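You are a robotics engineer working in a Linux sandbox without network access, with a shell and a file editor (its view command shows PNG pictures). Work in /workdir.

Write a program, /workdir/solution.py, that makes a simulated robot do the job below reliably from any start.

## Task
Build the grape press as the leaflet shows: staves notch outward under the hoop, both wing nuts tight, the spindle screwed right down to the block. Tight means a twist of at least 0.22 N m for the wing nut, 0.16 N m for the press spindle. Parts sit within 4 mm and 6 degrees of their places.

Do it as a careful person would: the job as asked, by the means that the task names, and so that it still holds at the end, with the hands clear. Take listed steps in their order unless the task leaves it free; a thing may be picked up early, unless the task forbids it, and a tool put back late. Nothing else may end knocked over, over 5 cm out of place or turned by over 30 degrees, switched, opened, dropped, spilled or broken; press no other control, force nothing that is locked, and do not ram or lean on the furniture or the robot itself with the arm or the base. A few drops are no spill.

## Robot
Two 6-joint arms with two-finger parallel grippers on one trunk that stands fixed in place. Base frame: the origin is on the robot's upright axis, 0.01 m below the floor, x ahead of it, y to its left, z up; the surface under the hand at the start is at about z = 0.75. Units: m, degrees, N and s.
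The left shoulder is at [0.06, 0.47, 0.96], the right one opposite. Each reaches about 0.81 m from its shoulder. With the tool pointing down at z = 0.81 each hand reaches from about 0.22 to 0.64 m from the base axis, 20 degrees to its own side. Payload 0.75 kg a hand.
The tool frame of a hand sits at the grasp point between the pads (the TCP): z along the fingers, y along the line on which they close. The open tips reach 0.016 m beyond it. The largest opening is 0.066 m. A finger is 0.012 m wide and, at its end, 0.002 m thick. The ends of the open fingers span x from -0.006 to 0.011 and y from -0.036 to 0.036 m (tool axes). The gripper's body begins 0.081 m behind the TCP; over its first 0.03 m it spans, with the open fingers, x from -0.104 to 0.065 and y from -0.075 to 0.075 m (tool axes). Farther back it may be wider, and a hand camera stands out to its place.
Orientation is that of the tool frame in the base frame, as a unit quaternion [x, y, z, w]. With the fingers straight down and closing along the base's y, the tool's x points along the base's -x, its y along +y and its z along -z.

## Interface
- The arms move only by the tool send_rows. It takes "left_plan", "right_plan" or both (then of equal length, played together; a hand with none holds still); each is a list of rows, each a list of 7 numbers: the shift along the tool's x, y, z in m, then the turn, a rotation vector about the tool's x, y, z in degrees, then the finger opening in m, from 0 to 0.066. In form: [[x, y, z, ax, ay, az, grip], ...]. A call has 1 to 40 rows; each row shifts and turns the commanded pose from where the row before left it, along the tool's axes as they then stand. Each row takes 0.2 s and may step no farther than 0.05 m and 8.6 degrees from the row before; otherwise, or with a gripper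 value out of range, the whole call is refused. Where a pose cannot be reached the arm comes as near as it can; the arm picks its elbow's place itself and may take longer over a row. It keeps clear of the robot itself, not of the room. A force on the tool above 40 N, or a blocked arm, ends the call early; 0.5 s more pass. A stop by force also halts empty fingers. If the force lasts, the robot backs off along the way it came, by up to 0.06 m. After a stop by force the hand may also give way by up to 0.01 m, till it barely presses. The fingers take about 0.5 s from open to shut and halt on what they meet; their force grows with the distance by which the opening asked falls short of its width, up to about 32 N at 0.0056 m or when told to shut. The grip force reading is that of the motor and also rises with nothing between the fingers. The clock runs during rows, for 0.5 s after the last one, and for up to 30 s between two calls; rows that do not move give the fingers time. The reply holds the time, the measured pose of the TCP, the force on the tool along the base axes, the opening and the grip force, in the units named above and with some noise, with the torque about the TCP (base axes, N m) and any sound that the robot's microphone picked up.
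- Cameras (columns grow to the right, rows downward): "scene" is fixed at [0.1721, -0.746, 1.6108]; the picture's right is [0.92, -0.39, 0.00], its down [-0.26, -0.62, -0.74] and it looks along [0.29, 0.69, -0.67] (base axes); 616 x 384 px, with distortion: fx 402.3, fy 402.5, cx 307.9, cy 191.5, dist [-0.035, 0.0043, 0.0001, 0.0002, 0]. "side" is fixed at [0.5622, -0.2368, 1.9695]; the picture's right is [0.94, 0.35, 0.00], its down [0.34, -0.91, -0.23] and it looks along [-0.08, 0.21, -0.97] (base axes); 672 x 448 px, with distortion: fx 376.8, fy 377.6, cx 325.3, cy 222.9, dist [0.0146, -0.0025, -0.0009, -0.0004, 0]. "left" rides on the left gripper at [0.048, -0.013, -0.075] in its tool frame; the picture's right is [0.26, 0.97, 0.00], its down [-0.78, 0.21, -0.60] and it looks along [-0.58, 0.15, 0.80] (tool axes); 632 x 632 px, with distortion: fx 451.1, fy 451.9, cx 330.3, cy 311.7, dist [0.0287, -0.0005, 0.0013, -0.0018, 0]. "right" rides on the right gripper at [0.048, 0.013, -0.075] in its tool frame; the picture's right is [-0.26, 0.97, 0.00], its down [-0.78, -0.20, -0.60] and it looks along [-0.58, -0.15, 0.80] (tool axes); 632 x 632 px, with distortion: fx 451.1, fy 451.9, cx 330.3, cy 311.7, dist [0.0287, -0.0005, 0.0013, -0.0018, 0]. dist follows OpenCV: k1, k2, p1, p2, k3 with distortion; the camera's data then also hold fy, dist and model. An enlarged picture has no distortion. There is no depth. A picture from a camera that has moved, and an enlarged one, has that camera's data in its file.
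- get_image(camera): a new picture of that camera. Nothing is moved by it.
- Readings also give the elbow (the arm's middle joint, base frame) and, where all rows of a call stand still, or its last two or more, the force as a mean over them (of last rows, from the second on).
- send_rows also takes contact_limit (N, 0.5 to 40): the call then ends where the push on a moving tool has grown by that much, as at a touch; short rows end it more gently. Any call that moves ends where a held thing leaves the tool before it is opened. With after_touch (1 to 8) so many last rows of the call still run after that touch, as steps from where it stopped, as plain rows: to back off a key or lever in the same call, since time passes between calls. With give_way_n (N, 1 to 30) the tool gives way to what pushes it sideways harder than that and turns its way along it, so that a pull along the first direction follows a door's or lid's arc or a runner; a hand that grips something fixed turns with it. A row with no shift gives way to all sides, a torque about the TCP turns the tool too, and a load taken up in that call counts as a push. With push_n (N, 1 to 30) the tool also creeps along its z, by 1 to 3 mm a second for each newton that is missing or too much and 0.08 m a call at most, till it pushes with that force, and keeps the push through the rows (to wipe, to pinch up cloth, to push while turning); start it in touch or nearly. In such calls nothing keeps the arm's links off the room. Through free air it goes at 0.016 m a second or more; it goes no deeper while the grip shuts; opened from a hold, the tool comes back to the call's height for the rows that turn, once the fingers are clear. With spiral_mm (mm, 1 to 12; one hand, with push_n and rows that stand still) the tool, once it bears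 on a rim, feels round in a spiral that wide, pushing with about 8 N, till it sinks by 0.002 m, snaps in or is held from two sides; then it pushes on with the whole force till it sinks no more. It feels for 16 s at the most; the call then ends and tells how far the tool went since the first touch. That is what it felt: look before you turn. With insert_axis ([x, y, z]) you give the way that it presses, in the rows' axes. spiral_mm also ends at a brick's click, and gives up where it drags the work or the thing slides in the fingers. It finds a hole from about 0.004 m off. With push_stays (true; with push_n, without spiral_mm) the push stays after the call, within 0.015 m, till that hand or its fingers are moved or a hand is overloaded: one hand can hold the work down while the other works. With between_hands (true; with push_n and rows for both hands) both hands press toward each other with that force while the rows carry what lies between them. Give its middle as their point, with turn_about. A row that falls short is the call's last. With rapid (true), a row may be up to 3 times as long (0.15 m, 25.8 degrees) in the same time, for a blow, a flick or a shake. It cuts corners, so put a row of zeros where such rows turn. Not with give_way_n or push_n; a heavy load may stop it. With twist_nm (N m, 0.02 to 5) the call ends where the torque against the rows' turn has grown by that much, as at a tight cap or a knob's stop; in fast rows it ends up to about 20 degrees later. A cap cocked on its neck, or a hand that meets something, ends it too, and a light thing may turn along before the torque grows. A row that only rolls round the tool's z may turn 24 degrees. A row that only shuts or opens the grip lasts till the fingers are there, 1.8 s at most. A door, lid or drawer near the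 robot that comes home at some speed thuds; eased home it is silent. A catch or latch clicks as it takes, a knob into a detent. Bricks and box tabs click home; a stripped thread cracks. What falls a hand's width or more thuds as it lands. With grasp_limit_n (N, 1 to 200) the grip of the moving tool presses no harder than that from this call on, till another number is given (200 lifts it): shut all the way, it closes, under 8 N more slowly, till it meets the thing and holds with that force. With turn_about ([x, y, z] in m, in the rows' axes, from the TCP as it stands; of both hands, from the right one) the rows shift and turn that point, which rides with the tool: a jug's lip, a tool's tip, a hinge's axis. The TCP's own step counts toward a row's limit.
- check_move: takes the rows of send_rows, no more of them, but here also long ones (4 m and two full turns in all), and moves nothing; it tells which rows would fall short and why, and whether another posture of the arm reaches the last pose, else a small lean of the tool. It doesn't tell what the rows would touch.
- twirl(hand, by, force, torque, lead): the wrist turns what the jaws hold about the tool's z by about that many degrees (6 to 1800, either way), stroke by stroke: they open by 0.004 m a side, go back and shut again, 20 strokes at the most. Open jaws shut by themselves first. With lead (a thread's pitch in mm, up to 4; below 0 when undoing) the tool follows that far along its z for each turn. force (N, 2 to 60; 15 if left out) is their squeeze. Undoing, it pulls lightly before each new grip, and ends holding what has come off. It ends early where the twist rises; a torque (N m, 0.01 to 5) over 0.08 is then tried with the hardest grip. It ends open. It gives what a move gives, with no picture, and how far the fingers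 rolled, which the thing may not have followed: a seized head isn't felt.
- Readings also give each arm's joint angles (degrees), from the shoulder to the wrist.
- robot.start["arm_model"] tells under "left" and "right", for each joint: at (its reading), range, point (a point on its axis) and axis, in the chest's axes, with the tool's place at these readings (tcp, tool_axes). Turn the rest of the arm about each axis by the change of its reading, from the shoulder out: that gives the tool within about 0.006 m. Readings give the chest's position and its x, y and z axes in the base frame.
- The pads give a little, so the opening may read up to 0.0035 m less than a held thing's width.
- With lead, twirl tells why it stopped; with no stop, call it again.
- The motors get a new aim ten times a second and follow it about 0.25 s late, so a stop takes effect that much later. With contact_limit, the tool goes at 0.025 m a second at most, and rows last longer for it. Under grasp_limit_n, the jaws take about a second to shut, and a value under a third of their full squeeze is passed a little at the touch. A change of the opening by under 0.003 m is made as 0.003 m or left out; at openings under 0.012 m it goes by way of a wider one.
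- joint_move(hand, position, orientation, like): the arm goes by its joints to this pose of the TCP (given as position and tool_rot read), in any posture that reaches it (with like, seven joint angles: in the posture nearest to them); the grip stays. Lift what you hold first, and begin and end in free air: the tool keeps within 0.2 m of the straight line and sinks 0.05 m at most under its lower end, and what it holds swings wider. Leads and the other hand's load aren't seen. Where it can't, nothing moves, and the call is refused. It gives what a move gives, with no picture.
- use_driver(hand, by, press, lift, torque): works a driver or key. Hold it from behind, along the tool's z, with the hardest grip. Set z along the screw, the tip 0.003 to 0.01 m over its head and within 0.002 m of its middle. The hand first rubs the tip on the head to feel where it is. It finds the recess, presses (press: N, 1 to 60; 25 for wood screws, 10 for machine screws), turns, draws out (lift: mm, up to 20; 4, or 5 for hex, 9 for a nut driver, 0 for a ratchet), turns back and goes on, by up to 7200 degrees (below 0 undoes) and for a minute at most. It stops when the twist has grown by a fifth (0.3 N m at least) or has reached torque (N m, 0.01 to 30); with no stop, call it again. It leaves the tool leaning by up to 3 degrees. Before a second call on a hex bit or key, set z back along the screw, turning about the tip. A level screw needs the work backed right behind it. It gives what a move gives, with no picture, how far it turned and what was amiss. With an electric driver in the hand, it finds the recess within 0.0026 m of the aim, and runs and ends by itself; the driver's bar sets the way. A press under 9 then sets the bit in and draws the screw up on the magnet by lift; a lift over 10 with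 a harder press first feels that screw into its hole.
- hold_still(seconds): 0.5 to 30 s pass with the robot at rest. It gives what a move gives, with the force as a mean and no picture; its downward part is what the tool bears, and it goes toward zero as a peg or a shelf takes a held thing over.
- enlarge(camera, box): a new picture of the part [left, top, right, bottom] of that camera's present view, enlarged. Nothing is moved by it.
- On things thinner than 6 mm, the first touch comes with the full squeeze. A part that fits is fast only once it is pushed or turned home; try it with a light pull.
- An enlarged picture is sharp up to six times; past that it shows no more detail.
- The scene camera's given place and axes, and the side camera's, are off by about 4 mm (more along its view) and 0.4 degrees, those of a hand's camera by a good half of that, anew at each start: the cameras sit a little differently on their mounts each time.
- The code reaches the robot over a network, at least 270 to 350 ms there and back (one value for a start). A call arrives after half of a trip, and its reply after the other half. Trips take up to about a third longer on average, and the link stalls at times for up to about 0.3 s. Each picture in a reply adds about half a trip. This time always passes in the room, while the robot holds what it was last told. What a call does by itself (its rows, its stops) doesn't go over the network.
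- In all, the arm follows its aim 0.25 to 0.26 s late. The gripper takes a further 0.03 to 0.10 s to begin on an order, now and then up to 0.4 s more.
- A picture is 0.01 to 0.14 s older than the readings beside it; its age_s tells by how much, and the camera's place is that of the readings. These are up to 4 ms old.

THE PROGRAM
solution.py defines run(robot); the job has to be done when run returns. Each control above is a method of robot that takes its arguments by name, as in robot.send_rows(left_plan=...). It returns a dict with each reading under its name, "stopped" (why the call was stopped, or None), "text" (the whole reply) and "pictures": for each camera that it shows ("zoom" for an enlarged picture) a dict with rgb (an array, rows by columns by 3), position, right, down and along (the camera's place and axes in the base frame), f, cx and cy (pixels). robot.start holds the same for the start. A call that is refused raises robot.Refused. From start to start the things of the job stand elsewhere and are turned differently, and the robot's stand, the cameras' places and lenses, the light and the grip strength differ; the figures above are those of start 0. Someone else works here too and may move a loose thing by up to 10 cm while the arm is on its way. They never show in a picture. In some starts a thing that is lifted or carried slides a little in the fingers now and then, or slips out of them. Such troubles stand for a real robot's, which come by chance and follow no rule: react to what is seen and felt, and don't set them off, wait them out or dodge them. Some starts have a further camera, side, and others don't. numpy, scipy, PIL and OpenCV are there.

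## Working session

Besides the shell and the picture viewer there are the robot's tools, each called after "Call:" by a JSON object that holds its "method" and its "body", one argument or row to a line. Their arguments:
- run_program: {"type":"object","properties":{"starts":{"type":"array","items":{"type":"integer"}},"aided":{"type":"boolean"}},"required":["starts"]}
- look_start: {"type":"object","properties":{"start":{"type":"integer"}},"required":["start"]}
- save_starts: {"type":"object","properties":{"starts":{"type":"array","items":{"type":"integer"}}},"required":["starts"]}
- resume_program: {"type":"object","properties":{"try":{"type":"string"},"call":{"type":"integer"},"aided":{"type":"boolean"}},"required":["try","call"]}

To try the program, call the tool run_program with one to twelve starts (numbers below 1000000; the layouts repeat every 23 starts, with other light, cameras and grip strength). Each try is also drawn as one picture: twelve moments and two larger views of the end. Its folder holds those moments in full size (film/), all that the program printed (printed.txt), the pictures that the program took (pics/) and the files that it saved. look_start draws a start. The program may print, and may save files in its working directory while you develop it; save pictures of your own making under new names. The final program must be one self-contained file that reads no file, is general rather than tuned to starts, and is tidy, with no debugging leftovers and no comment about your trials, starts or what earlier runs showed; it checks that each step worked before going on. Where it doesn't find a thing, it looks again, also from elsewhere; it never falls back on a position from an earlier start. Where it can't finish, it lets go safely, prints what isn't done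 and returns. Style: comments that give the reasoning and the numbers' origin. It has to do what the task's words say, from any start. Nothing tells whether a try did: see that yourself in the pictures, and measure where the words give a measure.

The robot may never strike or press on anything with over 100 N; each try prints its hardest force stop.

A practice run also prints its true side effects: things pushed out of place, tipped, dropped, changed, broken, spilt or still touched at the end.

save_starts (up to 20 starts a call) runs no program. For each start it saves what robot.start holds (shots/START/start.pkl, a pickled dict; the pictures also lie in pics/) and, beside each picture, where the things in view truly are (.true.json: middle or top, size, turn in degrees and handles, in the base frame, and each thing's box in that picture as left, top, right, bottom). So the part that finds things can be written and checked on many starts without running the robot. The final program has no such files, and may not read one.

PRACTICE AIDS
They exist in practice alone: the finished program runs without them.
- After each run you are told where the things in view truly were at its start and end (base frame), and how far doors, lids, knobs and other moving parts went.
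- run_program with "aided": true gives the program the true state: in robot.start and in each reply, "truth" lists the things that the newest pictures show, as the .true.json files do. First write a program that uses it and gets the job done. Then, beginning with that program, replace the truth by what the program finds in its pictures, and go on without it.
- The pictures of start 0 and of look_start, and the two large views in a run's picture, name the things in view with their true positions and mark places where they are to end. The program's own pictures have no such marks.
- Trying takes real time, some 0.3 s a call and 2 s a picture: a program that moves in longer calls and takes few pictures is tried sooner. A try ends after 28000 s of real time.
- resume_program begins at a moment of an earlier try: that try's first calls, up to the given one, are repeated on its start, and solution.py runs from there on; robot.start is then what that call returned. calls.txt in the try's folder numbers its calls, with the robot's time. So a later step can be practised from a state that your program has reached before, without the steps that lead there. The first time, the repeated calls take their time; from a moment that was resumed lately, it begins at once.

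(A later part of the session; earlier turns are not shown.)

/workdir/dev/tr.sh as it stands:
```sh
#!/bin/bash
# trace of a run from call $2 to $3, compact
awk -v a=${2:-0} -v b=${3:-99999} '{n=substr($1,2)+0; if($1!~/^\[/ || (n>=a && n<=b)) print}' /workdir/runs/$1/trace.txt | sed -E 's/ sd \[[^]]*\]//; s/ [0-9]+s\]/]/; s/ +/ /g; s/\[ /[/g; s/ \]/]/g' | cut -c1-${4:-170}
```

```bash
cd /workdir; cat src/p4_plan.py
```

```text
# ---------------------------------------------------------------------------------------------
# Planning. Costs have no unit: about 1 is "a little awkward", infinite is "can't be done".
# ---------------------------------------------------------------------------------------------

AMPLE = 25  # room enough for fast moves, in which the soft arm is off its path by up to 15 mm
RUNG = 15  # between the heights of a way up
REGRASP_COST = 8
TABLE_SIDE = 540  # this far to either side of the press, a thing is well on the table
STEPS_UP = shift(np.outer([0, 25], Z))  # the hand comes and goes from straight above


def room(points, things, slack=0):
    """For each thing (row) and each set of points (column), their distance less some slack, up to AMPLE."""
    out = np.full((len(things), len(points)), float(AMPLE))
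    points, slack = np.float32(points), np.broadcast_to(slack, points.shape[:2])
    low, high = points.min((0, 1)), points.max((0, 1))
    for gaps, thing in zip(out, things):
        mesh = thing.kind.mesh
        if norm(thing.middle - np.clip(thing.middle, low, high)) < mesh.radius + AMPLE + slack.max():
            local = apply(np.float32(inv(thing.pose)), points)
            x, y, z = np.moveaxis(abs(local - np.float32(mesh.middle)) - np.float32(mesh.half), -1, 0)
            near = np.maximum(np.maximum(x, y), z) < AMPLE + slack
            apart = np.min([distance(solid, *local[near].T) for solid in thing.kind.solids], 0)
            if thing.kind is STAVE and thing.seat is not None:
                apart += 4  # loose in its pocket, its top gives way by that much to a fingertip
            np.minimum.at(gaps, np.nonzero(near)[0], apart - slack[near])
    return out


def slack_of(hand):
    """The room that dots of the hand need: behind the fingertips they stand farther apart, and a wrong angle tells more."""
    return np.clip(0.07 * (16 - hand[:, 2]), 0, 6)


def strain(joints, give=0):
    """The cost of postures near a straight elbow or wrist, or near the end of the shoulder's or the roll's range."""
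    _, shoulder, elbow, _, wrist, roll = np.moveaxis(joints, -1, 0)
    excess = [(shoulder - 66) / 2, (62 - elbow) / 7, (35 - wrist) / 12, (abs(roll) - 145) / 15]
    return np.where(in_reach(joints, give), (np.maximum(excess, 0) ** 2).sum(0), np.inf)


def crowding(gap):
    return np.where(gap > 1, (5 / np.maximum(gap, 1)) ** 2, np.inf)


def grasp_cost(arm, tools, kg=0, give=0):
    """The cost of pinching from above, best with a level closing line, and of lifting; obstacles aside."""
    cost = np.full(tools.shape[:-2], np.inf)
    fair = (tools[..., 2, 2] < -0.1 + 0.02 * give) & (abs(tools[..., 2, 1]) < 0.45)
    fair &= norm(apply(tools, np.negative(LINKS[5])) - arm.shoulder, axis=-1) < 640  # saves time
    if fair.any():
        # The camera sees a held thing best from below the fingers, with the tool leaning by some 30 degrees.
        tilt = np.degrees(np.arctan2(-tools[fair][:, 2, 0], -tools[fair][:, 2, 2]))
        joints = arm.solve(tools[fair])
        heavy = np.maximum(arm.burden(joints, kg) - (STALL - 1), 0) / 0.3
        cost[fair] = strain(joints, give) + ((tilt - 30) / 35) ** 2 + (4 * tools[fair][:, 2, 1]) ** 2 + heavy ** 2
        for balk in arm.balks:
            cost[fair] += 20 * (abs(joints - balk) < [3, 6, 12, 20, 15, 20]).all(-1)
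    return cost


@functools.cache
def grasps_of(kind):
    """Tool poses in a thing's frame, all round each pinch where the fingers are clear of it, their widths and costs."""
    found = []
    for (point, line, width, cost, bite), sign in itertools.product(kind.pinches, (1, -1)):
        frame = shift(point) @ yaw(heading(sign * line) - 90) @ turn(90 * sign * line[2] * X)
        step = 2.5 if cost >= REGRASP_COST else 7.5  # a last resort serves where reach is tight
        tools = frame @ aimed(ORIGIN, 0, np.arange(-180, 180, step)) @ shift(bite * Z)
        clear = room(apply(tools, finger_dots(width + STRADDLE)), [Thing(kind, np.eye(4))])[0] > 0
        found += [(tool, width, cost) for tool in tools[clear]]
    return [np.array(column) for column in zip(*found)]


def raised(arm, tool, foot, heights):
    """Tool poses that have a point of the tool, the foot of what it holds, so much higher.

    Where the elbow would have to straighten, the tool leans back about that point: a degree gains some 4 mm.
    """
    wrist, shoulder = apply(tool, np.negative(LINKS[5])), arm.shoulder + arm.faults[:3]
    leans = turn(np.outer(np.arange(0, 25, 0.25), apply(yaw(heading(wrist - shoulder)), -Y)), apply(tool, foot))
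    rises = np.multiply.outer(heights, Z)
    stretch = norm(apply(leans, wrist) + rises[..., None, :] - shoulder, axis=-1)
    return shift(rises) @ leans[np.maximum(stretch, max(587, norm(wrist - shoulder) + 1)).argmin(-1)] @ tool


def way_up(arm, tool, foot=TIP):
    """Joint readings that raise the tool rung by rung. High up, where leaning no longer helps, the shoulder lifts on."""
    joints = arm.solve(raised(arm, tool, foot, np.arange(20) * RUNG))
    last = int(np.cumprod((in_reach(joints, 8) & (joints[:, 2] > min(joints[0, 2], 39) - 2))[1:]).sum())
    joints[last:] = joints[last]
    joints[last:, 1] -= np.arange(20 - last) * np.degrees(RUNG / norm(place_of(tool) - arm.shoulder))
    return joints


# One carry: the tool's pose in the thing's frame, the pinch's width, the thing's pose once it is
# pinched, where it is to go, and whether that is a goal rather than a spot on the table.
Carry = namedtuple('Carry', 'cost arm grasp width start target final')


def straddle(thing, carry):
    """The opening with which the fingers come down round a thing; where they stand askew to it, a wider one."""
    if np.allclose(carry.start, thing.pose):
        return carry.width + STRADDLE
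    openings = carry.width + STRADDLE + np.arange(0, 40, 4)
    gaps = room(apply(carry.start @ carry.grasp, list(map(finger_dots, openings))), [thing])[0]
    return openings[(gaps >= min(gaps.max(), 5)).argmax()]


class Scene:
    """What stands where, and which moves that leaves."""

    def __init__(self, arms, base):
        self.arms, self.base, self.things = arms, base, [base]
        self.table, self.stand = base.pose[2, 3], Thing(STAND, np.eye(4))

    def others(self, *left_out):
        held = [arm.held for arm in self.arms]
        return [thing for thing in (*self.things, self.stand) if thing not in left_out and thing not in held]

    def bodies(self, *left_out):
        return [thing.body for thing in self.others(self.stand, *left_out)]

    def unseated(self, kind):
        return [thing for thing in self.things if thing.kind is kind and thing.seat is None]

    def at_press(self, thing):
        return (abs(apply(inv(self.base.pose), thing.middle)[:2]) < [90, 135]).all()

    def missing(self, kind):
        return STOCK.get(kind, 1) - sum(thing.kind is kind for thing in self.things)

    def elbow_room(self, arm, joints):
        """For each posture, the room round the forearm."""
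        return room(apply(arm.frames(joints)[2], FOREARM), self.others(), FOREARM_RADIUS).min(0)

    def leeway(self, arm, joints):
        """For each posture, the room round forearm, open hand and what it holds."""
        dots = [arm.hand(arm.gap), apply(arm.in_hand, arm.held.kind.dots)] if arm.held else [arm.hand(WIDE_OPEN)]
        points = apply(arm.frames(joints)[5], np.concatenate(dots))
        return np.min([*room(points, self.others()), self.elbow_room(arm, joints), points[..., 2].min(1) - self.table], 0)

    def route(self, arm, tool):
        """Joint readings that take the arm to a tool pose: up as far as needed, across, and down."""
        up, down = (way_up(arm, end, place_of(arm.in_hand) if arm.held else TIP) for end in (arm.tool, tool))
        # Along the way the arm needs to be no freer than it ever gets above its ends.
        free = [self.leeway(arm, way) for way in (up, down)]
        needed = min(AMPLE, *(gaps.max() for gaps in free)) - 2
        first, last = (np.flatnonzero(gaps > needed)[::2] for gaps in free)
        heights = [arm.frames(way)[5, :, 2, 3] for way in (up, down)]
        for i, j in sorted(itertools.product(first, last), key=lambda pair: sum(pair) + max(pair)):
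            if arm.held and heights[0][i] < heights[1][j] - RUNG and i < first[-1]:
                continue  # a loaded shoulder falls behind, so it does its lifting first
            across = sweep([up[i], down[j]], arm)
            if self.leeway(arm, np.linspace(up[i], down[j], 2 * len(across))).min() > needed - 1:
                return np.concatenate([up[1:i + 1], across, down[:j][::-1]])
        return np.concatenate([up[1:], sweep([up[-1], PARKED, down[-1]], arm), down[-2::-1]])

    def way_in(self, arm):
        """Joint readings that slide the held thing over the table till it is near enough for the shoulder to lift."""
        kind, liftable = arm.held.kind, STALL - 0.85
        if arm.burden(arm.joints, kind.kg) < liftable:
            return []
        inward = apply(yaw(heading(arm.shoulder - place_of(arm.tool))), X)
        tools = yaw(np.arange(-20, 21), arm.shoulder)[:, None] @ shift(np.outer(np.arange(16) * 12, inward)) @ arm.tool
        joints, dots = arm.solve(tools), np.concatenate([arm.hand(arm.gap), apply(arm.in_hand, kind.dots)])
        # Raised a little, so that what it lies on does not count.
        gaps = np.array([room(apply(above(row, 8), dots), self.others()).min(0) for row in tools])
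        aside = abs((tools @ arm.in_hand)[..., 1, 3] - self.base.pose[1, 3])
        free = (gaps > min(gaps[20, 0] - 2, 12)) & in_reach(joints, 8) & (aside < max(aside[20, 0] + 5, TABLE_SIDE))
        unseen, ways, queue = set(map(tuple, np.argwhere(free))), {(20, 0): []}, [(20, 0)]
        for i, j in queue:
            for cell in (i, j + 1), (i - 1, j + 1), (i + 1, j + 1), (i - 1, j), (i + 1, j):
                if cell in unseen and cell not in ways:
                    ways[cell] = ways[i, j] + [joints[cell]]
                    queue.append(cell)
        burdens = np.maximum(arm.burden(joints, kind.kg), liftable)
        return ways[min(ways, key=lambda cell: burdens[cell] + len(ways[cell]) / 500)]

    def reach_costs(self, kind, poses):
        """The cost of each grasp (last axis) for each arm with a thing at each pose (first axis), on a bare table.

        In place of a pose there may be a row of them, one for each grasp.
        """
        tools = poses.reshape(len(poses), -1, 4, 4) @ grasps_of(kind)[0]
        costs = np.stack([grasp_cost(arm, tools, kind.kg) for arm in self.arms])
        for arm, cost in zip(self.arms, costs):
            fair = np.isfinite(cost)
            lows = (tools[fair][:, 2, :3] @ arm.palm.corners.T).min(-1) + tools[fair][:, 2, 3]
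            cost[fair] += np.where(lows > self.table + 6, 0, np.inf)
        return costs.swapaxes(0, 1)

    def first_pinches(self, thing):
        """For each arm and grasp: the cost of taking a thing where it is, and its pose once it is pinched.

        A thin part that no hand can face squarely is pinched askew, and then swivels to fit the fingers.
        """
        grasps, widths, _ = grasps_of(thing.kind)
        tips, angles = apply(thing.pose @ grasps, TIP), np.arange(-40, 41, 10)
        poses = shift(tips) @ yaw(angles)[:, None] @ shift(-tips) @ thing.pose
        askew = np.where(widths < 15, REGRASP_COST + abs(angles[:, None, None]) / 4, np.inf)
        askew[angles == 0] = 0
        costs = self.reach_costs(thing.kind, poses) + askew
        return costs.min(0), poses[costs.argmin(0), np.arange(len(grasps))]

    def obstacle_cost(self, arm, opening, tool, others):
        hand = arm.hand(opening)
        points, slack = apply(STEPS_UP @ tool, hand), slack_of(hand)
        if (points[0, :, 2] - slack).min() < self.table - 0.5:
            return np.inf
        return float(crowding(min(room(points, others, slack).min(), self.elbow_room(arm, arm.solve(tool[None]))[0] / 2)))

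    def spots(self, thing, anyhow=False):
        """Poses on free patches of the table, within easy reach, in which a thing can be set down.

        anyhow: leaning as it does now, though it may not stay so.
        """
        places = np.array([(x, self.base.pose[1, 3] + y, self.table + 10)
                           for x in range(290, 600, 30) for y in range(-480, 481, 30)])
        size = norm(thing.kind.mesh.corners[:, :2], axis=1).max() + (25 if thing.kind is SPINDLE else 0)
        disc = np.concatenate([apply(yaw(np.arange(0, 360, 15)), r * X) for r in np.linspace(5, size + 30, 5)])
        gaps = [room(places[:, None] + rings, self.others(thing)).min(0) for rings in (disc * size / (size + 30), disc)]
        reach = norm([places - arm.shoulder for arm in self.arms], axis=2)
        cost = crowding(gaps[0] / 3) + crowding(gaps[1] + 30) * 50 + np.maximum(240 + size - places[:, 0], 0) / 10
        chosen = []
        for wanted in (reach.max(0), reach[0], reach[1]) * 2:  # handy for both arms, for the left, for the right
            best = np.argmin(cost + ((wanted - 480) / 80) ** 2)
            if np.isfinite(cost[best]):
                chosen.append(places[best] - 10 * Z)
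            cost = np.where(norm(places - places[best], axis=1) < 70, np.inf, cost)
        rests = [grounded(thing.kind.mesh, thing.pose)] if anyhow else thing.rests
        turns = yaw(np.arange(0, 360 if lean(np.array(rests)).max() > 10 else thing.kind.period or 1, 15))
        return np.array([shift(place) @ way @ rest for place in chosen for way in turns for rest in rests]
                        ).reshape(-1, 4, 4)

    def plan(self, thing, goals, goal_costs=0, limit=np.inf, regrasps=0):
        """The first carry of the cheapest way, with up to so many regrasps, to get a thing to a goal; or None.

        Costs start out without obstacles; those of the best way are filled in until it stays the best.
        """
        if not len(goals):
            return None
        kind, others, first_spot = thing.kind, self.others(thing), 1 + len(goals)
        grasps, widths, doubts = grasps_of(kind)
        poses = np.concatenate([thing.pose[None], goals] + ([self.spots(thing)] if regrasps else []))
        first, starts = self.first_pinches(thing)
        cost, checked = np.concatenate([first[None], self.reach_costs(kind, poses[1:])]) + doubts / 2, set()
        for k, arm in enumerate(self.arms):
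            if arm.held is thing:  # the grasp it has is a sure one: it costs half, and may pass the limits a little
                checked.add((0, k, len(grasps)))
                grasps, widths = np.concatenate([grasps, inv(arm.in_hand)[None]]), np.r_[widths, arm.gap]
                cost = np.pad(cost[1:], [(1, 0), (0, 0), (0, 1)], constant_values=np.inf)
                cost[:, k, -1] = np.r_[0, grasp_cost(arm, poses[1:] @ grasps[-1], kind.kg, 6) / 2]
        cost[1:first_spot] += np.reshape(goal_costs, (-1, 1, 1))
        if kind in (NUT, SPINDLE) and np.allclose(place_of(goals), place_of(goals[0])):
            # The goals are turns about a thread, and the first stroke must be long for it to catch.
            blocked = [np.roll(cost[1:first_spot], k, 0) > 7 for k in range(len(goals) // 3 + 1)]
            cost[1:first_spot] += 20 * np.maximum.accumulate(blocked).mean(0) ** 2
        while True:
            # What is still to pay once the thing is at a pose, with no regrasp left, with one, and so on.
            to_pay = [np.r_[np.inf, np.zeros(len(goals)), np.full(len(poses) - first_spot, np.inf)][:, None, None]]
            for _ in range(regrasps):
                onward = (cost[first_spot:] + (cost + to_pay[-1]).min(0)).min((1, 2), keepdims=True)
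                to_pay.append(np.concatenate([to_pay[0][:first_spot], REGRASP_COST + onward]))
            nodes, stop = [], 0
            while not 0 < stop < first_spot:
                start, total = stop, cost[stop] + cost + to_pay.pop()
                if total.min() >= limit:
                    return None
                stop, k, g = np.unravel_index(total.argmin(), total.shape)
                if not nodes:
                    carry = Carry(total.min(), self.arms[k], grasps[g], widths[g],
                                  thing.pose if self.arms[k].held else starts[k, g], poses[stop], stop < first_spot)
                nodes += [(start, k, g), (stop, k, g)]
            if checked.issuperset(nodes):
                return carry
            for stop, k, g in set(nodes) - checked:
                arm, pose, opening = self.arms[k], poses[stop], widths[g] + (LET_GO if stop < first_spot else STRADDLE)
                if stop == 0:
                    pose, opening = carry.start, straddle(thing, carry)
                    before, after = room(apply(np.array([thing.pose, pose]), kind.dots), others).T
                    if (after < np.minimum(before - 0.5, 3)).any():  # it would swivel into something
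                        cost[0, k, g] = np.inf
                hand = arm.hand(opening)
                coming = room(apply(STEPS_UP @ pose @ grasps[g], hand), [Thing(kind, poses[stop])], slack_of(hand) / 2)
                cost[stop, k, g] += self.obstacle_cost(arm, opening, pose @ grasps[g], others)
                if coming.min() < -0.5 and g < len(doubts):  # the hand would brush the thing itself
                    cost[stop, k, g] = np.inf
            checked.update(nodes)

    def pocket_costs(self, pockets):
        """For each set of filled pockets (as bits), the least cost of filling the rest.

        Staves that are in get in the hand's way at the other pockets, so the order matters.
        """
        staves = [Thing(STAVE, pocket, pocket) for pocket in pockets]
        fixed = [thing for thing in self.things if thing.kind is not STAVE]
        grasps, widths, doubts = grasps_of(STAVE)
        loose = self.unseated(STAVE)
        # A grasp that few staves offer where they stand has to be got on a free spot.
        at_once = np.sort(self.reach_costs(STAVE, np.array([thing.pose for thing in loose])), 0)[2]
        fetch = np.minimum(at_once, REGRASP_COST + self.reach_costs(STAVE, self.spots(loose[0])).min(0))
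        filled = (np.arange(256)[:, None] >> np.arange(8)) % 2 == 1
        step = np.full((256, 8), 1000.0)
        costs = self.reach_costs(STAVE, pockets) + fetch + doubts
        for k, arm, g in np.argwhere(np.isfinite(costs)):
            hand = self.arms[arm].hand(widths[g] + LET_GO)
            gaps = room(apply(STEPS_UP @ pockets[k] @ grasps[g], hand), staves + fixed, slack_of(hand)).min(1)
            gap = np.minimum(np.where(filled, gaps[:8], AMPLE).min(1), gaps[8:].min())
            step[:, k] = np.minimum(step[:, k], costs[k, arm, g] + crowding(gap))
        rest = np.zeros(256)
        for bits in range(254, -1, -1):
            rest[bits] = min(step[bits, k] + rest[bits | 1 << k] for k in np.flatnonzero(~filled[bits]))
        return rest

    def viewpoints(self, arm, body, near):
        """Tool poses from which the hand's camera sees a body: one close to it and to a posture, then from other sides."""
        mesh, pose = body
        point = apply(pose, mesh.middle)
        ways = heading(point - arm.shoulder) + np.arange(-160, 161, 20)
        away, way, tilt = (a.ravel() for a in np.meshgrid([0, 40, 90, 160], ways, np.arange(-10, 71, 10)))
        tools = gazing(arm, point, max(140, 2.2 * mesh.radius + 50) + away, way, tilt)
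        joints = arm.solve(tools)
        cost = strain(joints) / 2 + away / 50 + ((tilt - 25) / 30) ** 2 + abs(joints - near).max(1) / 40
        sights = place_of(tools @ arm.mount) - point
        blockers = [thing for thing in self.others() if norm(thing.middle - point) > 10]
        while np.isfinite(cost).any():
            k = cost.argmin()
            cost[k] = np.inf
            sight = point + np.outer(np.linspace(0.15, 1, 24), sights[k])
            if room(sight[None], blockers).min() > 3 and self.leeway(arm, joints[k:k + 1])[0] >= AMPLE - 1:
                yield tools[k]
                cost += 8 * np.maximum(sights @ sights[k] / norm(sights, axis=1) / norm(sights[k]) - 0.3, 0)


def gazing(arm, point, away, way, tilt):
    """Tool poses with a point so far from the camera, in the upper half of its picture, clear of the fingers."""
    seen = apply(arm.mount, np.multiply.outer(away, [0, -0.27, 0.96]))
    return aimed(point, way, tilt) @ shift(TIP - seen)
```

```bash
cd /workdir; cat src/p3_arm.py
```

```text
# ---------------------------------------------------------------------------------------------
# The hand, in the tool frame: from the task's figures and the fingers' outline in its camera
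# ---------------------------------------------------------------------------------------------

WIDE_OPEN = 66
STRADDLE, LET_GO = 14, 4  # how much wider than a thing the fingers open to take it, and to leave it
TIP = np.array([3, 0, 15])  # the fingers' inner faces lean by 6 degrees, so they pinch at their ends


def finger_loft(side, gap):
    root = [(-22.4, 5.7, -40), (15.9, 4.5, -25), (15.9, 21.1, -25), (-22.4, 27.1, -40)]
    end = [(-2, 0, 16.2), (8, 0, 16.6), (8, 1.7, 16.6), (-2, 1.7, 16.2)]
    loft = np.array([root, end, [np.mean(end, 0)] * 4])
    return ((loft + gap / 2 * Y) * [1, side, 1])[:, ::side]


KNUCKLE = Mesh([slab([(-22.4, -40), (-27, -48), (-19, -75), (19, -75), (27, -48), (26, -42), (23, -34), (15.9, -27)],
                     11.25) + 15.75 * Y])
FINGER_DOTS = Mesh([finger_loft(1, 0)]).dots(3)
FINGER_DOTS = np.concatenate([FINGER_DOTS[FINGER_DOTS[:, 2] > 0], Mesh([finger_loft(1, 0)]).dots(7),
                              KNUCKLE.dots(12)])
# Rail, wrist, and a housing opposite the camera with its bracket.
PALM = [prism([(-17, -75), (17, -75), (31, -13), (31, 13), (17, 75), (-17, 75), (-34, 13), (-34, -13)], -100, -75),
        cuboid(-36, 30, -30, 30, -220, -100), cuboid(-112, -62, -23, 23, -140, -92), cuboid(-62, -35, -13, 13, -140, -105)]
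LINK = Mesh([lathe([(0, -20), (32, -20), (32, 310), (0, 310)], n=8)])  # upper arm or forearm
FOREARM, FOREARM_RADIUS = np.outer(np.arange(0, 301, 15), Z), 38  # as thick as its motors


def finger_dots(gap):
    finger = FINGER_DOTS + min(gap, WIDE_OPEN) / 2 * Y
    return np.concatenate([finger, finger * [1, -1, 1]])


def aimed(point, way, tilt):
    """The tool with its fingertips at a point, leaning by tilt so that they point that way, camera below."""
    return shift(point) @ yaw(way) @ turn(np.multiply.outer(180 - tilt, Y)) @ shift(-TIP)


# ---------------------------------------------------------------------------------------------
# An arm
# ---------------------------------------------------------------------------------------------

# From joint to joint with the arm straight up, as robot.start["arm_model"] has them.
LINKS = [(0, 0, 0), (0, 0, 0), (59.55, 0, 300), (0, 0, 200), (0, 0, 100), (0, 0, 199.7)]
# Waist, shoulder, elbow, forearm roll, wrist pitch, wrist roll. The elbow and the wrist keep
# off straight, where the robot's force reading and its own solving for the joints go wild.
LOWEST = np.array([-100, -65, 34, -150, 11, -168])
HIGHEST = np.array([100, 70, 160, 150, 104, 168])
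PARKED = np.array([-25, -35, 105, 0, 80, 0])
PRESS_LEAD = 0.3  # degrees at the shoulder for a newton at the tool
STALL = 4.5  # the lead, in degrees, at which the shoulder's motor has no more to give
SAG = np.array([0, -1.2, -0.2, 0, -0.1, 0])  # the lead with which a stop leaves the joints
ROW_GRAIN = np.array([0.1] * 3 + [0.01] * 3)  # the robot rounds a row to this
# How far the readings may be off: the arm's stand (a twist), its joints, its camera's mount.
FAULT_SIZES = np.array([25, 25, 25, 1, 1, 1.5] + [1, 1, 1, 3, 3, 3] + [3, 3, 4, 0.3, 0.3, 0.3])


class Arm:
    """Knows where its tool truly is at given joint readings, and brings the joints to given readings."""

    def __init__(self, robot, name):
        self.robot, self.name, self.side = robot, name, 1 if name == 'left' else -1
        self.shoulder = np.array([60, 470 * self.side, 960])
        self.faults = np.zeros(18)
        self.sightings = []  # (joints, camera pose, frame, weights) from pictures of the press
        self.drag = np.zeros((2, 6))  # what the joints lag beyond the figures in lead(), either way
        self.ways = np.zeros(6)  # which way each went last
        self.held, self.in_hand = None, None  # a thing, and its pose in the tool frame
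        self.balks = []  # postures in which taking or placing has failed
        self.opening = WIDE_OPEN
        self.read(robot.start)
        self.command = self.nominal(self.joints)
        self.mount = inv(self.command) @ View(robot.start['pictures'][name]).pose
        self.palm = Mesh(PALM + [cuboid(31, 65, -11, 11, -94, -73) + self.mount[1, 3] * Y])  # with the camera
        self.palm_dots = np.concatenate([self.palm.dots(14), self.palm.corners])

    # Kinematics

    def hand(self, gap):
        """Dots all over the hand."""
        return np.concatenate([finger_dots(gap), self.palm_dots])

    def chain(self, joints):
        """The frames of the six joints, from the shoulder; the last is the tool."""
        roll, pose, frames = -self.side * Z, np.eye(4), []
        for link, axis, angle in zip(LINKS, (roll, Y, Y, roll, Y, roll), np.moveaxis(joints, -1, 0)):
            pose = pose @ shift(link) @ turn(np.multiply.outer(angle, axis))
            frames.append(pose)
        return np.array(frames)

    def nominal(self, joints):
        """The tool pose that the robot reads, and is to be told, at these joint readings."""
        return shift(self.shoulder) @ self.chain(joints)[-1]

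    def frames(self, joints, faults=None):
        faults = self.faults if faults is None else faults
        return shift(self.shoulder) @ twist(faults[:6]) @ self.chain(joints + faults[6:12])

    @property
    def tool(self):
        return self.frames(self.joints)[-1]

    def camera(self, joints, faults=None):
        faults = self.faults if faults is None else faults
        return self.frames(joints, faults)[-1] @ self.mount @ twist(faults[12:])

    def solve(self, tools):
        """The joint readings (elbow up, wrist bent down) for true tool poses; too far off gives a straight elbow."""
        tools = inv(shift(self.shoulder) @ twist(self.faults[:6])) @ tools
        wrist = apply(tools, np.negative(LINKS[5]))
        upper, fore, crook = norm(LINKS[2]), LINKS[3][2] + LINKS[4][2], np.arctan2(LINKS[2][0], LINKS[2][2])
        bend = np.arccos(np.clip(((wrist ** 2).sum(-1) - upper ** 2 - fore ** 2) / (2 * upper * fore), -1, 1))
        shoulder = np.degrees(np.arctan2(norm(wrist[..., :2], axis=-1), wrist[..., 2]) - crook
                              - np.arctan2(fore * np.sin(bend), upper + fore * np.cos(bend)))
        waist, elbow = heading(wrist), np.degrees(bend + crook)
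        rest = turn(np.multiply.outer(-shoulder - elbow, Y)) @ yaw(-waist) @ tools
        joints = [-self.side * waist, shoulder, elbow, -self.side * heading(rest[..., :3, 2]), lean(rest),
                  -self.side * heading(rest[..., 2, :3] * [-1, 1, 1])]
        return np.stack(joints, -1) - self.faults[6:12]

    def line(self, start, end, step):
        """Joint readings along the straight way between two tool poses, the first left out."""
        way = untwist(inv(start) @ end)
        count = int(max(norm(way[:3]), 4 * norm(way[3:])) / step) + 1
        return self.solve(start @ twist(np.linspace(0, 1, count + 1)[1:, None] * way))

    # Readings and calibration

    def read(self, reply):
        def get(what):
            return np.array(reply[f'{self.name}_{what}'], float)
        # The joints are read to 0.1 degrees, which is 1 mm at the tool; its place is read finer.
        joints = np.delete(get('joint angles'), 2)
        places = place_of(self.nominal(joints + np.vstack([np.zeros(6), 0.01 * np.eye(6)])))
        slopes = (places[1:] - places[0]) / 0.01
        self.joints = joints + slopes @ np.linalg.solve(slopes.T @ slopes + 10 * np.eye(3),
                                                        1000 * get('position') - places[0])
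        self.gap, self.torque = 1000 * get('finger_gap'), get('torque')
        self.stopped = reply.get('stopped')

    def look(self):
        view = View(self.robot.get_image(camera=self.name)['pictures'][self.name])
        view.pose, view.joints = self.camera(self.joints), self.joints
        for side in (-1, 1):
            view.blot(apply(self.tool, finger_loft(side, self.gap).reshape(-1, 3)), 7)
            view.blot(apply(self.tool, (KNUCKLE.corners + self.gap / 2 * Y) * [1, side, 1]), 7)
        return view

    def bodies(self):
        frames = self.frames(self.joints)
        fingers = Mesh([finger_loft(side, self.gap) for side in (-1, 1)])
        return [(LINK, frames[1]), (LINK, frames[2]), (self.palm, frames[5]), (fingers, frames[5]),
                (KNUCKLE, frames[5] @ shift(self.gap / 2 * Y)), (KNUCKLE, frames[5] @ shift(-(self.gap / 2 + 31.5) * Y))]

    def sight(self, view, fit, frame):
        """Note where a picture of the press shows the camera to be."""
        # No one picture counts for more than 0.3 mm and 0.07 degrees, which the readings are good for.
        spread = inv(fit.sureness + 1e-6 * np.eye(6)) + np.diag([0.3] * 3 + [0.07] * 3) ** 2
        self.sightings.append((view.joints, inv(fit.move) @ view.pose, frame, np.linalg.cholesky(inv(spread)).T))

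    def calibrate(self):
        """Find the constant faults that best explain the sightings; gives how far each is then off, in spreads."""
        joints, cameras, frames, weights = map(np.array, zip(*self.sightings))

        def misses(faults):
            off = untwist(inv(frames) @ self.camera(joints, faults) @ inv(cameras) @ frames)
            return (weights @ off[..., None])[..., 0]

        prior = np.diag(1 / FAULT_SIZES ** 2)
        for tolerance in (30, 10, 4, 4, 4):
            miss = misses(self.faults)
            slopes = np.array([(misses(self.faults + step) - miss).ravel() for step in 0.01 * np.eye(18)]) / 0.01
            weighted = slopes / np.repeat(1 + (norm(miss, axis=1) / tolerance) ** 2, 6)
            self.faults = self.faults + np.linalg.solve(weighted @ slopes.T + prior,
                                                        -prior @ self.faults - weighted @ miss.ravel())
        return norm(misses(self.faults), axis=1)

    # Moving

    def burden(self, joints, kg):
        """The lead that the shoulder needs to lift. It grows with how far out elbow, wrist and tool are."""
        _, upper, bend, roll, pitch, _ = np.radians(np.moveaxis(joints, -1, 0))
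        fore = upper + bend
        elbow = LINKS[2][0] * np.cos(upper) + LINKS[2][2] * np.sin(upper)
        wrist = elbow + (LINKS[3][2] + LINKS[4][2]) * np.sin(fore)
        tool = wrist + LINKS[5][2] * (np.cos(pitch) * np.sin(fore) + np.sin(pitch) * np.cos(roll) * np.cos(fore))
        return (5.8 * wrist - 1.7 * elbow + (1 + 4.7 * kg) * tool) / 1000 - 0.37

    def lead(self, burden, ways):
        """By how much the command must lead each joint to keep it moving that way (-1 to 1).

        The figures are the gaps between command and reading after slow moves through free air.
        """
        up = np.array([-0.13, -burden, -0.55, -0.06, -0.3, -0.03]) + self.drag[0]
        down = np.array([0.13, -burden / 7, -0.1, 0.06, -0.05, 0.03]) + self.drag[1]
        return (up + down) / 2 + (down - up) / 2 * ways

    def send(self, commands, opening=None, **limits):
        """Play rows through the given poses, as the robot reads them. False if the call was stopped."""
        self.opening = self.opening if opening is None else float(np.clip(opening, 0, WIDE_OPEN))
        rows = []
        for command in commands:
            way = untwist(inv(self.command) @ command)
            count = int(max(norm(way[:3]) / 49, norm(way[3:]) / 8.5)) + 1  # a row's limits
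            for pose in self.command @ twist(np.linspace(0, 1, count + 1)[1:, None] * way):
                step = np.round(untwist(inv(self.command) @ pose) / ROW_GRAIN) * ROW_GRAIN
                self.command = self.command @ twist(step)
                rows.append([*(step[:3] / 1000).tolist(), *step[3:].tolist(), self.opening / 1000])
        for first in range(0, len(rows), 40):
            self.read(self.robot.send_rows(**{f'{self.name}_plan': rows[first:first + 40]}, **limits))
            if self.stopped:
                self.command = self.nominal(self.joints + SAG)
            if self.held and self.gap < 0.6:
                lost, self.held = self.held, None
                lost.pose = self.tool @ self.in_hand
                raise Lost(lost)
            if self.stopped:
                return False
        return True

    def follow(self, path, opening=None, press=0, **limits):
        """Take the joints through a list of readings, leading each by its friction.

        press: newtons with which the shoulder is to bear down beyond that, where something holds it up.
        """
        # In a small move, a joint that stays keeps most of its lead: taking it back jolts the others.
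        small = abs(path[-1] - self.joints).max() < 2
        commands, before, ways = [], self.joints, np.clip(self.ways, -0.7, 0.7) * small
        ways[1] = 1 if press else ways[1]
        for joints, burden in zip(path, self.burden(np.array(path), self.held.kind.kg if self.held else 0)):
            push = np.tanh((joints - before) / 0.08)
            ways = ways * (1 - abs(push)) + push
            lead = self.lead(burden, ways) + [0, press * PRESS_LEAD, 0, 0, 0, 0]
            if not commands and len(path) > 1:  # take up the slack first, so that all joints start together
                commands.append(before + lead)
            # Near its stall the shoulder lifts only slowly, and sticks unless the elbow jiggles it.
            spare, rise = STALL - burden, max(before[1] - joints[1], 0)
            for step in np.linspace(before, joints, int(rise / max(0.4, 2 * spare - 0.5)) + 2)[1:]:
                jiggle = 0.4 * (-1) ** len(commands) if spare < 0.8 and rise > 0.4 else 0
                commands.append(step + lead + [0, 0, jiggle, 0, 0, 0])
            before = joints
        self.ways = ways
        # The still row at the end lets the arm come to rest before it is read.
        return self.send(self.nominal(np.array(commands + [before + lead])), opening, **limits)

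    def travel(self, path, opening=None):
        """Follow a path through free air, and learn from where the joints end how much they lag."""
        arrived = self.follow(path, opening)
        if arrived:
            lag = (path[-1] - self.joints) / 2
            # The shoulder's two ways lie far apart and are learnt one by one.
            share = np.ones((2, 6))
            share[:, 1] = self.ways[1] < -0.9, self.ways[1] > 0.9
            self.drag = np.clip(self.drag + share * lag, -1.3, 1)
        return arrived

    def error(self, tool, point):
        """What the tool lacks to a pose: the shift of a point of it, and the turn, in base axes."""
        return np.r_[apply(tool, point) - apply(self.tool, point), untwist(tool @ inv(self.tool))[3:]]

    def nudge(self, tool, point, slack):
        """Joint readings that put a point of the tool over its place, within slack in height and angle.

        Shoulder and elbow stick and jerk, so they are left alone where waist and wrist can do it.
        """
        slopes = np.array([self.error(pose, point) for pose in self.frames(self.joints + 0.1 * np.eye(6))[5]]) / 0.1
        weights, error = np.array([20, 20, 1 / slack[0]] + [1 / slack[1]] * 3), self.error(tool, point)
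        for moving in ([0, 3, 4, 5], [0, 1, 3, 4, 5]):
            step = np.zeros(6)
            step[moving] = np.linalg.lstsq((slopes[moving] * weights).T, error * weights, rcond=None)[0]
            if norm((error - step @ slopes) * weights) < 1 and abs(step).max() < 3:
                return self.joints + step
        return self.solve(tool)

    def settle(self, tool, point=TIP, within=(1, 2, 1)):
        """Nudge the tool to a pose till a point of it is within so much sideways, in height and in angle.

        Gives how far off that point stays.
        """
        misses = []
        for _ in range(8):
            error = self.error(tool, point)
            misses.append(norm(error * [1, 1, 1, 4, 4, 4]))
            blocked = len(misses) > 2 and misses[-1] > max(10, 0.7 * misses[-3])
            if blocked or np.less([norm(error[:2]), abs(error[2]), norm(error[3:])], within).all():
                break
            self.travel(self.line(self.tool, tool, 10) if misses[-1] > 10 else
                        [self.nudge(tool, point, 0.7 * np.array(within[1:]))])
        return norm(self.error(tool, point)[:3])

    def grip(self, opening, **limits):
        self.send([self.command] * 2, opening, **limits)

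    def jump(self, joints):
        """Go by the joints, which also makes the commanded pose known."""
        self.command = self.nominal(joints)
        self.read(self.robot.joint_move(hand=self.name, position=(place_of(self.command) / 1000).tolist(),
                                        orientation=Rotation.from_matrix(self.command[:3, :3]).as_quat().tolist(),
                                        like=np.insert(joints, 2, 0).tolist()))


def in_reach(joints, give=0):
    return ((joints > LOWEST - give) & (joints < HIGHEST + give / 2)).all(-1)


def sweep(stops, arm):
    """Joint readings from stop to stop, about a row apart, starting and ending gently."""
    fine = np.concatenate([np.linspace(a, b, 30) for a, b in zip(stops, stops[1:])])
    poses = arm.nominal(fine)
    steps = untwist(inv(poses[:-1]) @ poses[1:])
    rows = np.r_[0, np.cumsum(np.maximum(norm(steps[:, :3], axis=1) / 42, norm(steps[:, 3:], axis=1) / 8) + 1e-9)]
    count = int(rows[-1] + 2.4)
    pace = np.minimum(1, np.minimum(np.arange(count) + 1, count - np.arange(count)) / 2.5)
    marks = np.cumsum(pace) / pace.sum() * rows[-1]
    return np.array([np.interp(marks, rows, joint) for joint in fine.T]).T
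```

```bash
cd /workdir; cat dev/x1.py dev/b.sh dev/sum.sh dev/off.py; ls dev; df -h /workdir | tail -1
```

```text
QUIET|={'likeliest','recognise','find_leaflet','<genexpr>','<listcomp>','calibrate','find_base'}
def tr(name,p):
    c=[t for t in STATE['truth'] if t['name']==name]
    if c:
        t=min(c,key=lambda t:norm(np.array(t['centre'])*1000-p));return t['centre'],t['yaw'],t['tilt'],t['foot_top_z']
    return ''
def wrapm(cls,name,before=None,after=None):
    f=getattr(cls,name)
    def g(s,*a,**k):
        n=STATE['n']
        if before: before(s,*a,**k)
        r=f(s,*a,**k)
        if after: after(r,STATE['n']-n,s,*a,**k)
        return r
    setattr(cls,name,g)
def rel(job,pose):
    p=inv(job.scene.base.pose)@pose;return np.r_[place_of(p),lean(p),heading(p[:3,0])]
wrapm(Arm,'settle',after=lambda r,n,s,tool,point=TIP,*a,**k:say('   settle',round(r,1),n,-s.error(tool,point),'q',s.joints))
wrapm(Arm,'grip',after=lambda r,n,s,o,**k:say('   grip',round(o,1),'gap',round(s.gap,1)))
wrapm(Handler,'lower',after=lambda r,n,s,arm,pose,b:say('   lower',untwist(inv(pose)@arm.tool@arm.in_hand)))
_misfit=misfit
def misfit(*a):
    r=_misfit(*a);sys._getframe(1).f_code.co_name!='sits' and say('   misfit',r);return r
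wrapm(Handler,'take',before=lambda s,th,c:say('TAKE',th.kind.name,c.arm.name,c.width,'swivel',round(heading((c.start@inv(th.pose))[:3,0])),apply(c.grasp,TIP),'tilt',round(180-float(lean(th.pose@c.grasp))),'cost',round(c.cost,1),'final',c.final,'at',rel(s,th.pose),tr(th.kind.name,th.middle)))
wrapm(Handler,'put',before=lambda s,arm,seat,d:say('PUT',arm.held.kind.name,rel(s,seat),'gap',round(arm.gap,1)),after=lambda r,n,s,*a:say('put',r,n))
wrapm(Handler,'leave',before=lambda s,arm:STATE.update(th=arm.held),after=lambda r,n,s,*a,**k:say('LEFT',rel(s,STATE['th'].pose)))
wrapm(Handler,'inspect',after=lambda r,n,s,arm,th,near:say('inspected',th.kind.name,rel(s,th.pose)))
wrapm(Scene,'way_in',after=lambda r,n,s,arm:len(r) and say('SLIDE',len(r),arm.burden(arm.joints,arm.held.kind.kg),arm.burden(r[-1],arm.held.kind.kg)))
def _stock(r,n,s,lost=None,*a,**k):
    say('STOCK',n,f'cpu {time.process_time():.0f}')
    for t in s.scene.things[1:] if not lost else s.scene.things[-1:]: say('  FOUND' if lost else '     ',t.kind.name,rel(s,t.pose),tr(t.kind.name,t.middle) if lost else '')
def _far(s,fallen=False):
    if fallen and HASTY: raise Trouble('dev: not found nearby')
wrapm(Lookout,'take_stock',before=_far,after=_stock)
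wrapm(Lookout,'find_again',before=lambda s,lost,seats:(say('LOST',lost.kind.name,rel(s,lost.pose),[l.split()[-1] for l in traceback.format_exc().split('\n') if ', in ' in l and ', in g' not in l][1:]),print('lost',lost.kind.name,STATE['n'])),after=_stock)
wrapm(Turner,'check_thread',after=lambda r,n,s,arm,th:say('  thread',rel(s,th.pose),'lag',round(r)))
wrapm(Turner,'swing',after=lambda r,n,s,arm,th,angle,**k:say('  swing',arm.name,angle,*[a for a in k if k[a]],r,'gap',round(arm.gap,1),'tq',arm.torque))
wrapm(Turner,'best_stroke',after=lambda r,n,*a:say('  stroke',r[0].name,np.array(r[1]),r[2]))
wrapm(Turner,'start_nut',after=lambda r,n,*a:say('START NUT',r,n))
import fcntl,ctypes,resource
_search=Lookout.search
def search(s,*a):
    with open(f'/tmp/lock{os.getpid()%2}','w') as f:
        fcntl.flock(f,fcntl.LOCK_EX);r=_search(s,*a)
        for v in a[0]: v.edges,v.maps=None,{}
        ctypes.CDLL('libc.so.6').malloc_trim(0);say('searched',r,'MB',resource.getrusage(0).ru_maxrss//1024);return r
Lookout.search=search
wrapm(Handler,'put_aside',before=lambda s,th:say('ASIDE',th.kind.name))
_install=Builder.install
def install(s,kind,goals,*a,**k):
    if kind is not STAVE and any(t.kind is kind and t.seat is not None and norm(place_of(t.seat)-place_of(goals[0]))<20 for t in s.scene.things): return
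    r=_install(s,kind,goals,*a,**k);save(s,kind.name)
    if STOP==kind.name: raise Trouble('dev stop')
    return r
Builder.install=install
_look=Builder.look_around
def look_around(s):
    if RESUME: restore(s,f'/workdir/runs/{RESUME}.pkl');STATE['n']+=1
    else: _look(s);save(s,'found')
Builder.look_around=look_around
_run=run
@guarded
def run(robot):
    global RESUME
    if robot.start['clock']>1:
        import glob
        for f in sorted(glob.glob('/workdir/runs/*/ck_*.pkl')):
            c=os.path.dirname(f)+'/calls.txt'
            if os.path.exists(c) and f"\n{f.split('_')[-1][:-4]} {robot.start['clock']:.1f} s" in open(c).read(): RESUME=f[14:-4]
        print('resume',RESUME,robot.start['clock']);assert RESUME
        robot.start=dict(robot.start,pictures=pickle.load(open(f'/workdir/runs/{RESUME.split("/")[0]}/first.pkl','rb')),**{k:v for k,v in robot.hold_still(seconds=.5).items() if k!='pictures'})
    pickle.dump(dict(robot.start['pictures']),open('first.pkl','wb'))
    _run(robot)
RESUME=STOP=None;HASTY=True
_likeliest=likeliest
def likeliest(v,kind,*a,**k):
    r=_likeliest(v,kind,*a,**k);say('likeliest',kind.name,len(v),place_of(r[0]),round(r[1].support,2));return r
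wrapm(Lookout,'calibrate',after=lambda r,n,s,arm:say('CALIB',arm.name,len(arm.sightings),arm.calibrate(),arm.faults))

# practice drops: the fingers open for a moment at a random row of a carry
DROP={};SKIP=False;RNG=np.random.default_rng(os.getpid())
def _plan_drop(s,th,c):
    k=th.kind.name.split()[-1];STATE['drop']=None
    if RNG.random()<DROP.get(k,0) and not STATE.get('dropped'): STATE['drop']=4 if RNG.random()<DROP.get('low',.3) else int(RNG.integers(8,DROP.get('rows',60)));STATE['arm']=c.arm
wrapm(Handler,'take',before=_plan_drop)
wrapm(Handler,'lower',before=lambda *a:STATE.update(drop=None))
def _send_rows(s,**k):
    f=Rec.__getattr__(s,'send_rows');a=STATE.get('arm');key=a and a.name+'_plan'
    if STATE.get('drop') is not None and a.held and key in k:
        n=STATE['drop'];STATE['drop']-=len(k[key])
        if STATE['drop']<=0:
            STATE.update(drop=None,dropped=1);say('DROP');rows=[list(r) for r in k[key][:min(n+2,35)]]+[[0]*7 for _ in range(5)]
            for r in rows[max(n-1,0):-3]: r[6]=min(a.gap/1000+.008,.066)
            r=f(**{key:rows});r['stopped']='dev drop';return r
    return f(**k)
Rec.send_rows=_send_rows
_install2=Builder.install
def install2(s,kind,goals,*a):
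    STATE['dropped']=0
    try: _install2(s,kind,goals,*a)
    except Trouble as e:
        if not(SKIP and kind is STAVE) or 'dev stop' in str(e): raise
        say('GAVE UP',e);print('gave up',STATE['n'],e);s.clear_hands()
        if not s.scene.missing(STAVE): s.scene.unseated(STAVE)[-1].seat=np.eye(4)
        else: STOCK[STAVE]-=s.scene.missing(STAVE)
    if kind is STAVE and SKIP and not s.scene.unseated(STAVE): raise Trouble('dev stop')
Builder.install=install2
_search2=Lookout.search
def pack(v): return dict(call=v.call,pose=v.pose.copy(),free=cv2.imencode('.png',v.free)[1])
wrapm(View,'__init__',after=lambda r,n,s,p:setattr(s,'call',STATE['n']))
def _dump(views,n,s,*a):
    if s.scene and len(s.scene.things)>2: pickle.dump(dict(views=[pack(v) for v in views],points=a[0],things=[(t.kind.name,t.pose,t.seat) for t in s.scene.things]),open(f"sv_{STATE['n']}.pkl",'wb'))
wrapm(Lookout,'survey',after=_dump)
#!/bin/bash
# dev build; args are python lines appended
cd /workdir; python3 dev/build.py tools x1 && for l in "$@"; do echo "$l" >> solution.py; done
#!/bin/bash
/workdir/dev/tr.sh $1 ${2:-0} ${3:-99999} 200 | grep -E "TAKE|put |LOST|FOUND|SLIDE|DROP|GAVE|ASIDE|END|START|!" | sed -E '/FOUND/!s/\(\[.*//; s/oak stave/st/; s/send_rows stopped in//; s/; the comm.*//; s/ \(the readings.*//; s/TAKE //; s/(\.[0-9]{2})[0-9]+/\1/g' | cut -c1-130 | awk '/put True/{printf " >%s", $4; next} /passed its limit/{printf " F";next} {printf "\n%s", $0}'; echo
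"offline helpers"
import sys,pickle,glob,os,time,json
sys.path.insert(0,'/workdir/dev')
from core import *
import core
from mont import mont
np.set_printoptions(suppress=True,linewidth=200,precision=2)
def draw(v,bodies,others=(),k=1,col=(0,255,0),im=None):
    if im is None:
        im=v.rgb.copy();im[v.free==0,2]|=96;im=cv2.resize(im,None,fx=k,fy=k,interpolation=cv2.INTER_CUBIC)
    if len(bodies):
        p,n=v.outline(bodies,others,4/k)
        for u in (v.project(p)+.5)*k-.5: im[int(round(u[1])),int(round(u[0]))]=col
    return im
def load(run):
    "list of (call, kwargs, state, picture)"
    run='/workdir/runs/'+run
    L=pickle.load(open(run+'/log.pkl','rb'));fs=sorted((f for f in glob.glob(run+'/pics/*.png') if not os.path.basename(f).startswith('000')),key=lambda f:int(os.path.basename(f).split('_')[0]))
    P=[];last={}
    if L[0][2]['clock']>1: fs=fs[len(L[0][2]['pictures']):]
    for n,k,q,i in L:
        last.update(q)
        for c,p in q.get('pictures',{}).items():
            if n=='start': continue
            p.update(file=fs[len(P)],cam=k['camera'],zoom=c=='zoom',state=dict(last),call=i);P.append(p)
    return L,P
def pic(p): return {**p,'rgb':cv2.imread(p['file'])[...,::-1].copy()}
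class Fake:
    def __init__(s,start): s.start=start
    def get_image(s,camera): return {'pictures':{camera:pic(s.p)}}
def handview(arm,p):
    arm.robot=Fake(None);arm.robot.p=p;arm.read(p['state']);return arm.look()
class Run:
    "views of a run with the calibration of one of its checkpoints"
    def __init__(s,run,ck=None):
        s.L,s.P=load(run);cks=sorted(glob.glob(f'/workdir/runs/{run}/ck_*.pkl'),key=lambda f:int(f.split('_')[-1][:-4]))
        s.ck=pickle.load(open(cks[-1] if ck is None else f'/workdir/runs/{ck}.pkl' if isinstance(ck,str) else f'/workdir/runs/{run}/ck_{ck}.pkl','rb'))
        st=pickle.load(open('/workdir/shots/0/start.pkl','rb'));s.arms={h:Arm(Fake(st),h) for h in('left','right')}
        for a,x in zip(s.arms.values(),s.ck['arms']): a.faults=x['faults'];a.mount=x['mount'];a.sightings=x['sightings']
        s.base=s.ck['things'][0]['pose'];s.truth=s.L[0][2].get('truth')
    def view(s,call):
        p=[p for p in s.P if p['call']==call][0]
        if p['cam'] in s.arms and not p['zoom']: return handview(s.arms[p['cam']],p)
        v=View(pic(p));v.pose=s.ck['job']['fixes'][p['cam']]@v.pose;return v
def show(ims,cols=3,w=640,out='/tmp/m.png'):
    ims=[cv2.resize(i,(w,int(i.shape[0]*w/i.shape[1])),interpolation=cv2.INTER_AREA) if i.shape[1]!=w else i for i in ims];rows=[]
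    for k in range(0,len(ims),cols):
        r=ims[k:k+cols];h=max(i.shape[0] for i in r);row=np.zeros((h,w*cols,3),np.uint8)
        for j,i in enumerate(r): row[:i.shape[0],j*w:j*w+w]=i
        rows.append(row)
    cv2.imwrite(out,np.vstack(rows)[...,::-1])
def fitparams(make,p,views,reaches=(8,5,3,2,2),sd=None):
    "make(p,k) -> (bodies,others) for view k; Gauss-Newton on edges, by finite differences of nearest edge"
    p=np.array(p,float);p0=p.copy();sd=np.full(len(p),20.) if sd is None else np.array(sd,float)
    def ends(b): return np.concatenate([m.edges[:,:2]@q[:3,:3].T+q[:3,3] for m,q in b])
    for reach in reaches:
        Js=[];os_=[];cs=[]
        for k,v in enumerate(views):
            b,o=make(p,k);pts,n=v.outline(b,o,5)
            if not len(pts): continue
            off,c=v.match(pts,n,reach);E=ends(b);d=E[:,1]-E[:,0]
            t=np.clip(((pts[:,None]-E[:,0])*d).sum(2)/((d*d).sum(1)+1e-9),0,1);e=norm(E[:,0]+t[...,None]*d-pts[:,None],axis=2).argmin(1);t=t[np.arange(len(e)),e][:,None]
            J=[]
            for i in range(len(p)):
                E2=ends(make(p+np.eye(len(p))[i]*.05,k)[0]);J.append(((v.project(E2[e,0]*(1-t)+E2[e,1]*t)-v.project(E[e,0]*(1-t)+E[e,1]*t))*n).sum(1)/.05)
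            Js.append(np.array(J).T);os_.append(off);cs.append(c)
        J,off,c=map(np.concatenate,(Js,os_,cs));s=np.zeros(len(p))
        for _ in range(6):
            m=off-J@s;W=J.T*c/(1+(4*m/reach)**2);s=np.linalg.solve(W@J+np.diag(1/sd**2),W@off-(p-p0)/sd**2)
        p=p+s
    print('sup',np.mean(c*(abs(m)<1)).round(2),'p',p,'sd',np.sqrt(np.diag(inv(W@J+np.diag(1/sd**2)))));return p
KINDS={k.name:k for k in vars(core).values() if isinstance(k,Kind)}
def survey_of(run):
    V=[]
    for d in pickle.load(open(f'/workdir/runs/{run}/views.pkl','rb')):
        v=View.__new__(View);v.__dict__.update(d);v.open=v.free;v.edges=None;v.maps={};v.image=np.log(cv2.GaussianBlur(np.float32(v.rgb),(0,0),.8)+60);V.append(v)
    r=Run(run);T=[Thing(k,shift([t['centre'][0]*1000,t['centre'][1]*1000,r.base[2,3]])@yaw(t['yaw']+(90 if k in(HOOP,BEAM) else 0))@k.rests[0]) for t in r.truth for k in [KINDS.get(t['name'])] if k and k.pinches]
    for a in r.arms.values(): a.joints=PARKED+[0,1.,.2,0,0,0]
    for v in V[:-12]: v.blockers=r.arms['left'].bodies()+r.arms['right'].bodies()
    return V,r,T
def things_of(r): return [Thing(KINDS[t['kind']],t['pose'],t['seat']) for t in r.ck['things']]
def file_of(r,call): return [p['file'] for p in r.P if p['call']==call][0]
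def job_of(r):
    j=Builder.__new__(Builder);j.arms=list(r.arms.values());T=things_of(r);j.scene=Scene(j.arms,T[0]);j.scene.things=T;j.__dict__.update(r.ck['job']);return j
b.sh
base0.py
build.py
core.py
dm.py
ed.py
findtest.py
g0.py
hull.npz
kin.py
layouts.pkl
lying.pkl
mont.py
off.py
plantest.py
pv.py
py
stands.pkl
stands.py
sum.sh
t1.py
t2.py
td.sh
tools.py
tr.sh
v0.py
x1.py
x2.py
x3.py
/dev/vda        252G  8.8G   73G  11% /
```

```bash
cd /workdir; ls -d runs/041*; dev/sum.sh 041_start5 | head -30; echo; sed -n '/STOCK/,$p' runs/041_start5/trace.txt | head -60 | cut -c1-200
```

```text
runs/041_start1
runs/041_start12
runs/041_start15
runs/041_start17
runs/041_start5
runs/041_start8

[135] LOST press beam [183.7 -386.7 0.6 0.5 5.2] ['fetch', 'inspect']
[151] END real 824 cpu 262

[129 284s] STOCK 81 cpu 254
[129 284s]       leaflet [220.   -0.9   1.8   0.2  -0.2] 
[129 284s]       iron hoop [142.4 257.2   1.3   0.7  83. ] 
[129 284s]       spindle holder [  55.5 -345.8   -1.8    0.4   -0.2] 
[129 284s]       oak stave [ 45.5 213.   -0.7   0.3 179.8] 
[129 284s]       oak stave [ 45.  277.7  -0.3   0.2 179.8] 
[129 284s]       oak stave [-44.8 278.   -0.9   0.2 179.7] 
[129 284s]       oak stave [ -84.   247.9   -0.1    0.1 -155.5] 
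[129 284s]       oak stave [ 50.9 346.9  -1.2   0.2  -0.1] 
[129 284s]       oak stave [-30.  157.8  -1.6   0.2  -9.8] 
[129 284s]       stave rack [  0.1 310.4  -0.3   0.2  -0. ] 
[129 284s]       pressing plate [-156.5 -279.2   -0.7    0.3   -1.2] 
[129 284s]       press beam [ 183.7 -386.7    0.6    0.5    5.2] 
[129 284s]       pressing block [ -59.7 -219.9    0.8    0.7   -6.6] 
[129 284s]       wing nut [ -30.  -355.6   -0.     0.1   72.5] 
[129 284s]       wing nut [-137.8 -453.3    0.1    0.    14.7] 
[129 284s]       oak stave [-82.4 373.8  -2.9   0.1 -63.7] 
[129 284s]       oak stave [112.9 441.8  -0.7   0.2 -39.5] 
[129 284s]       press spindle [  47.9 -279.6    5.    75.    52.3] 
[129 284s] CKPT found real 770 cpu 254
[135 323s] LOST press beam [ 183.7 -386.7    0.6    0.5    5.2] ['fetch', 'inspect']
[149 350s] searched False MB 863
[151 364s] END real 824 cpu 262
```

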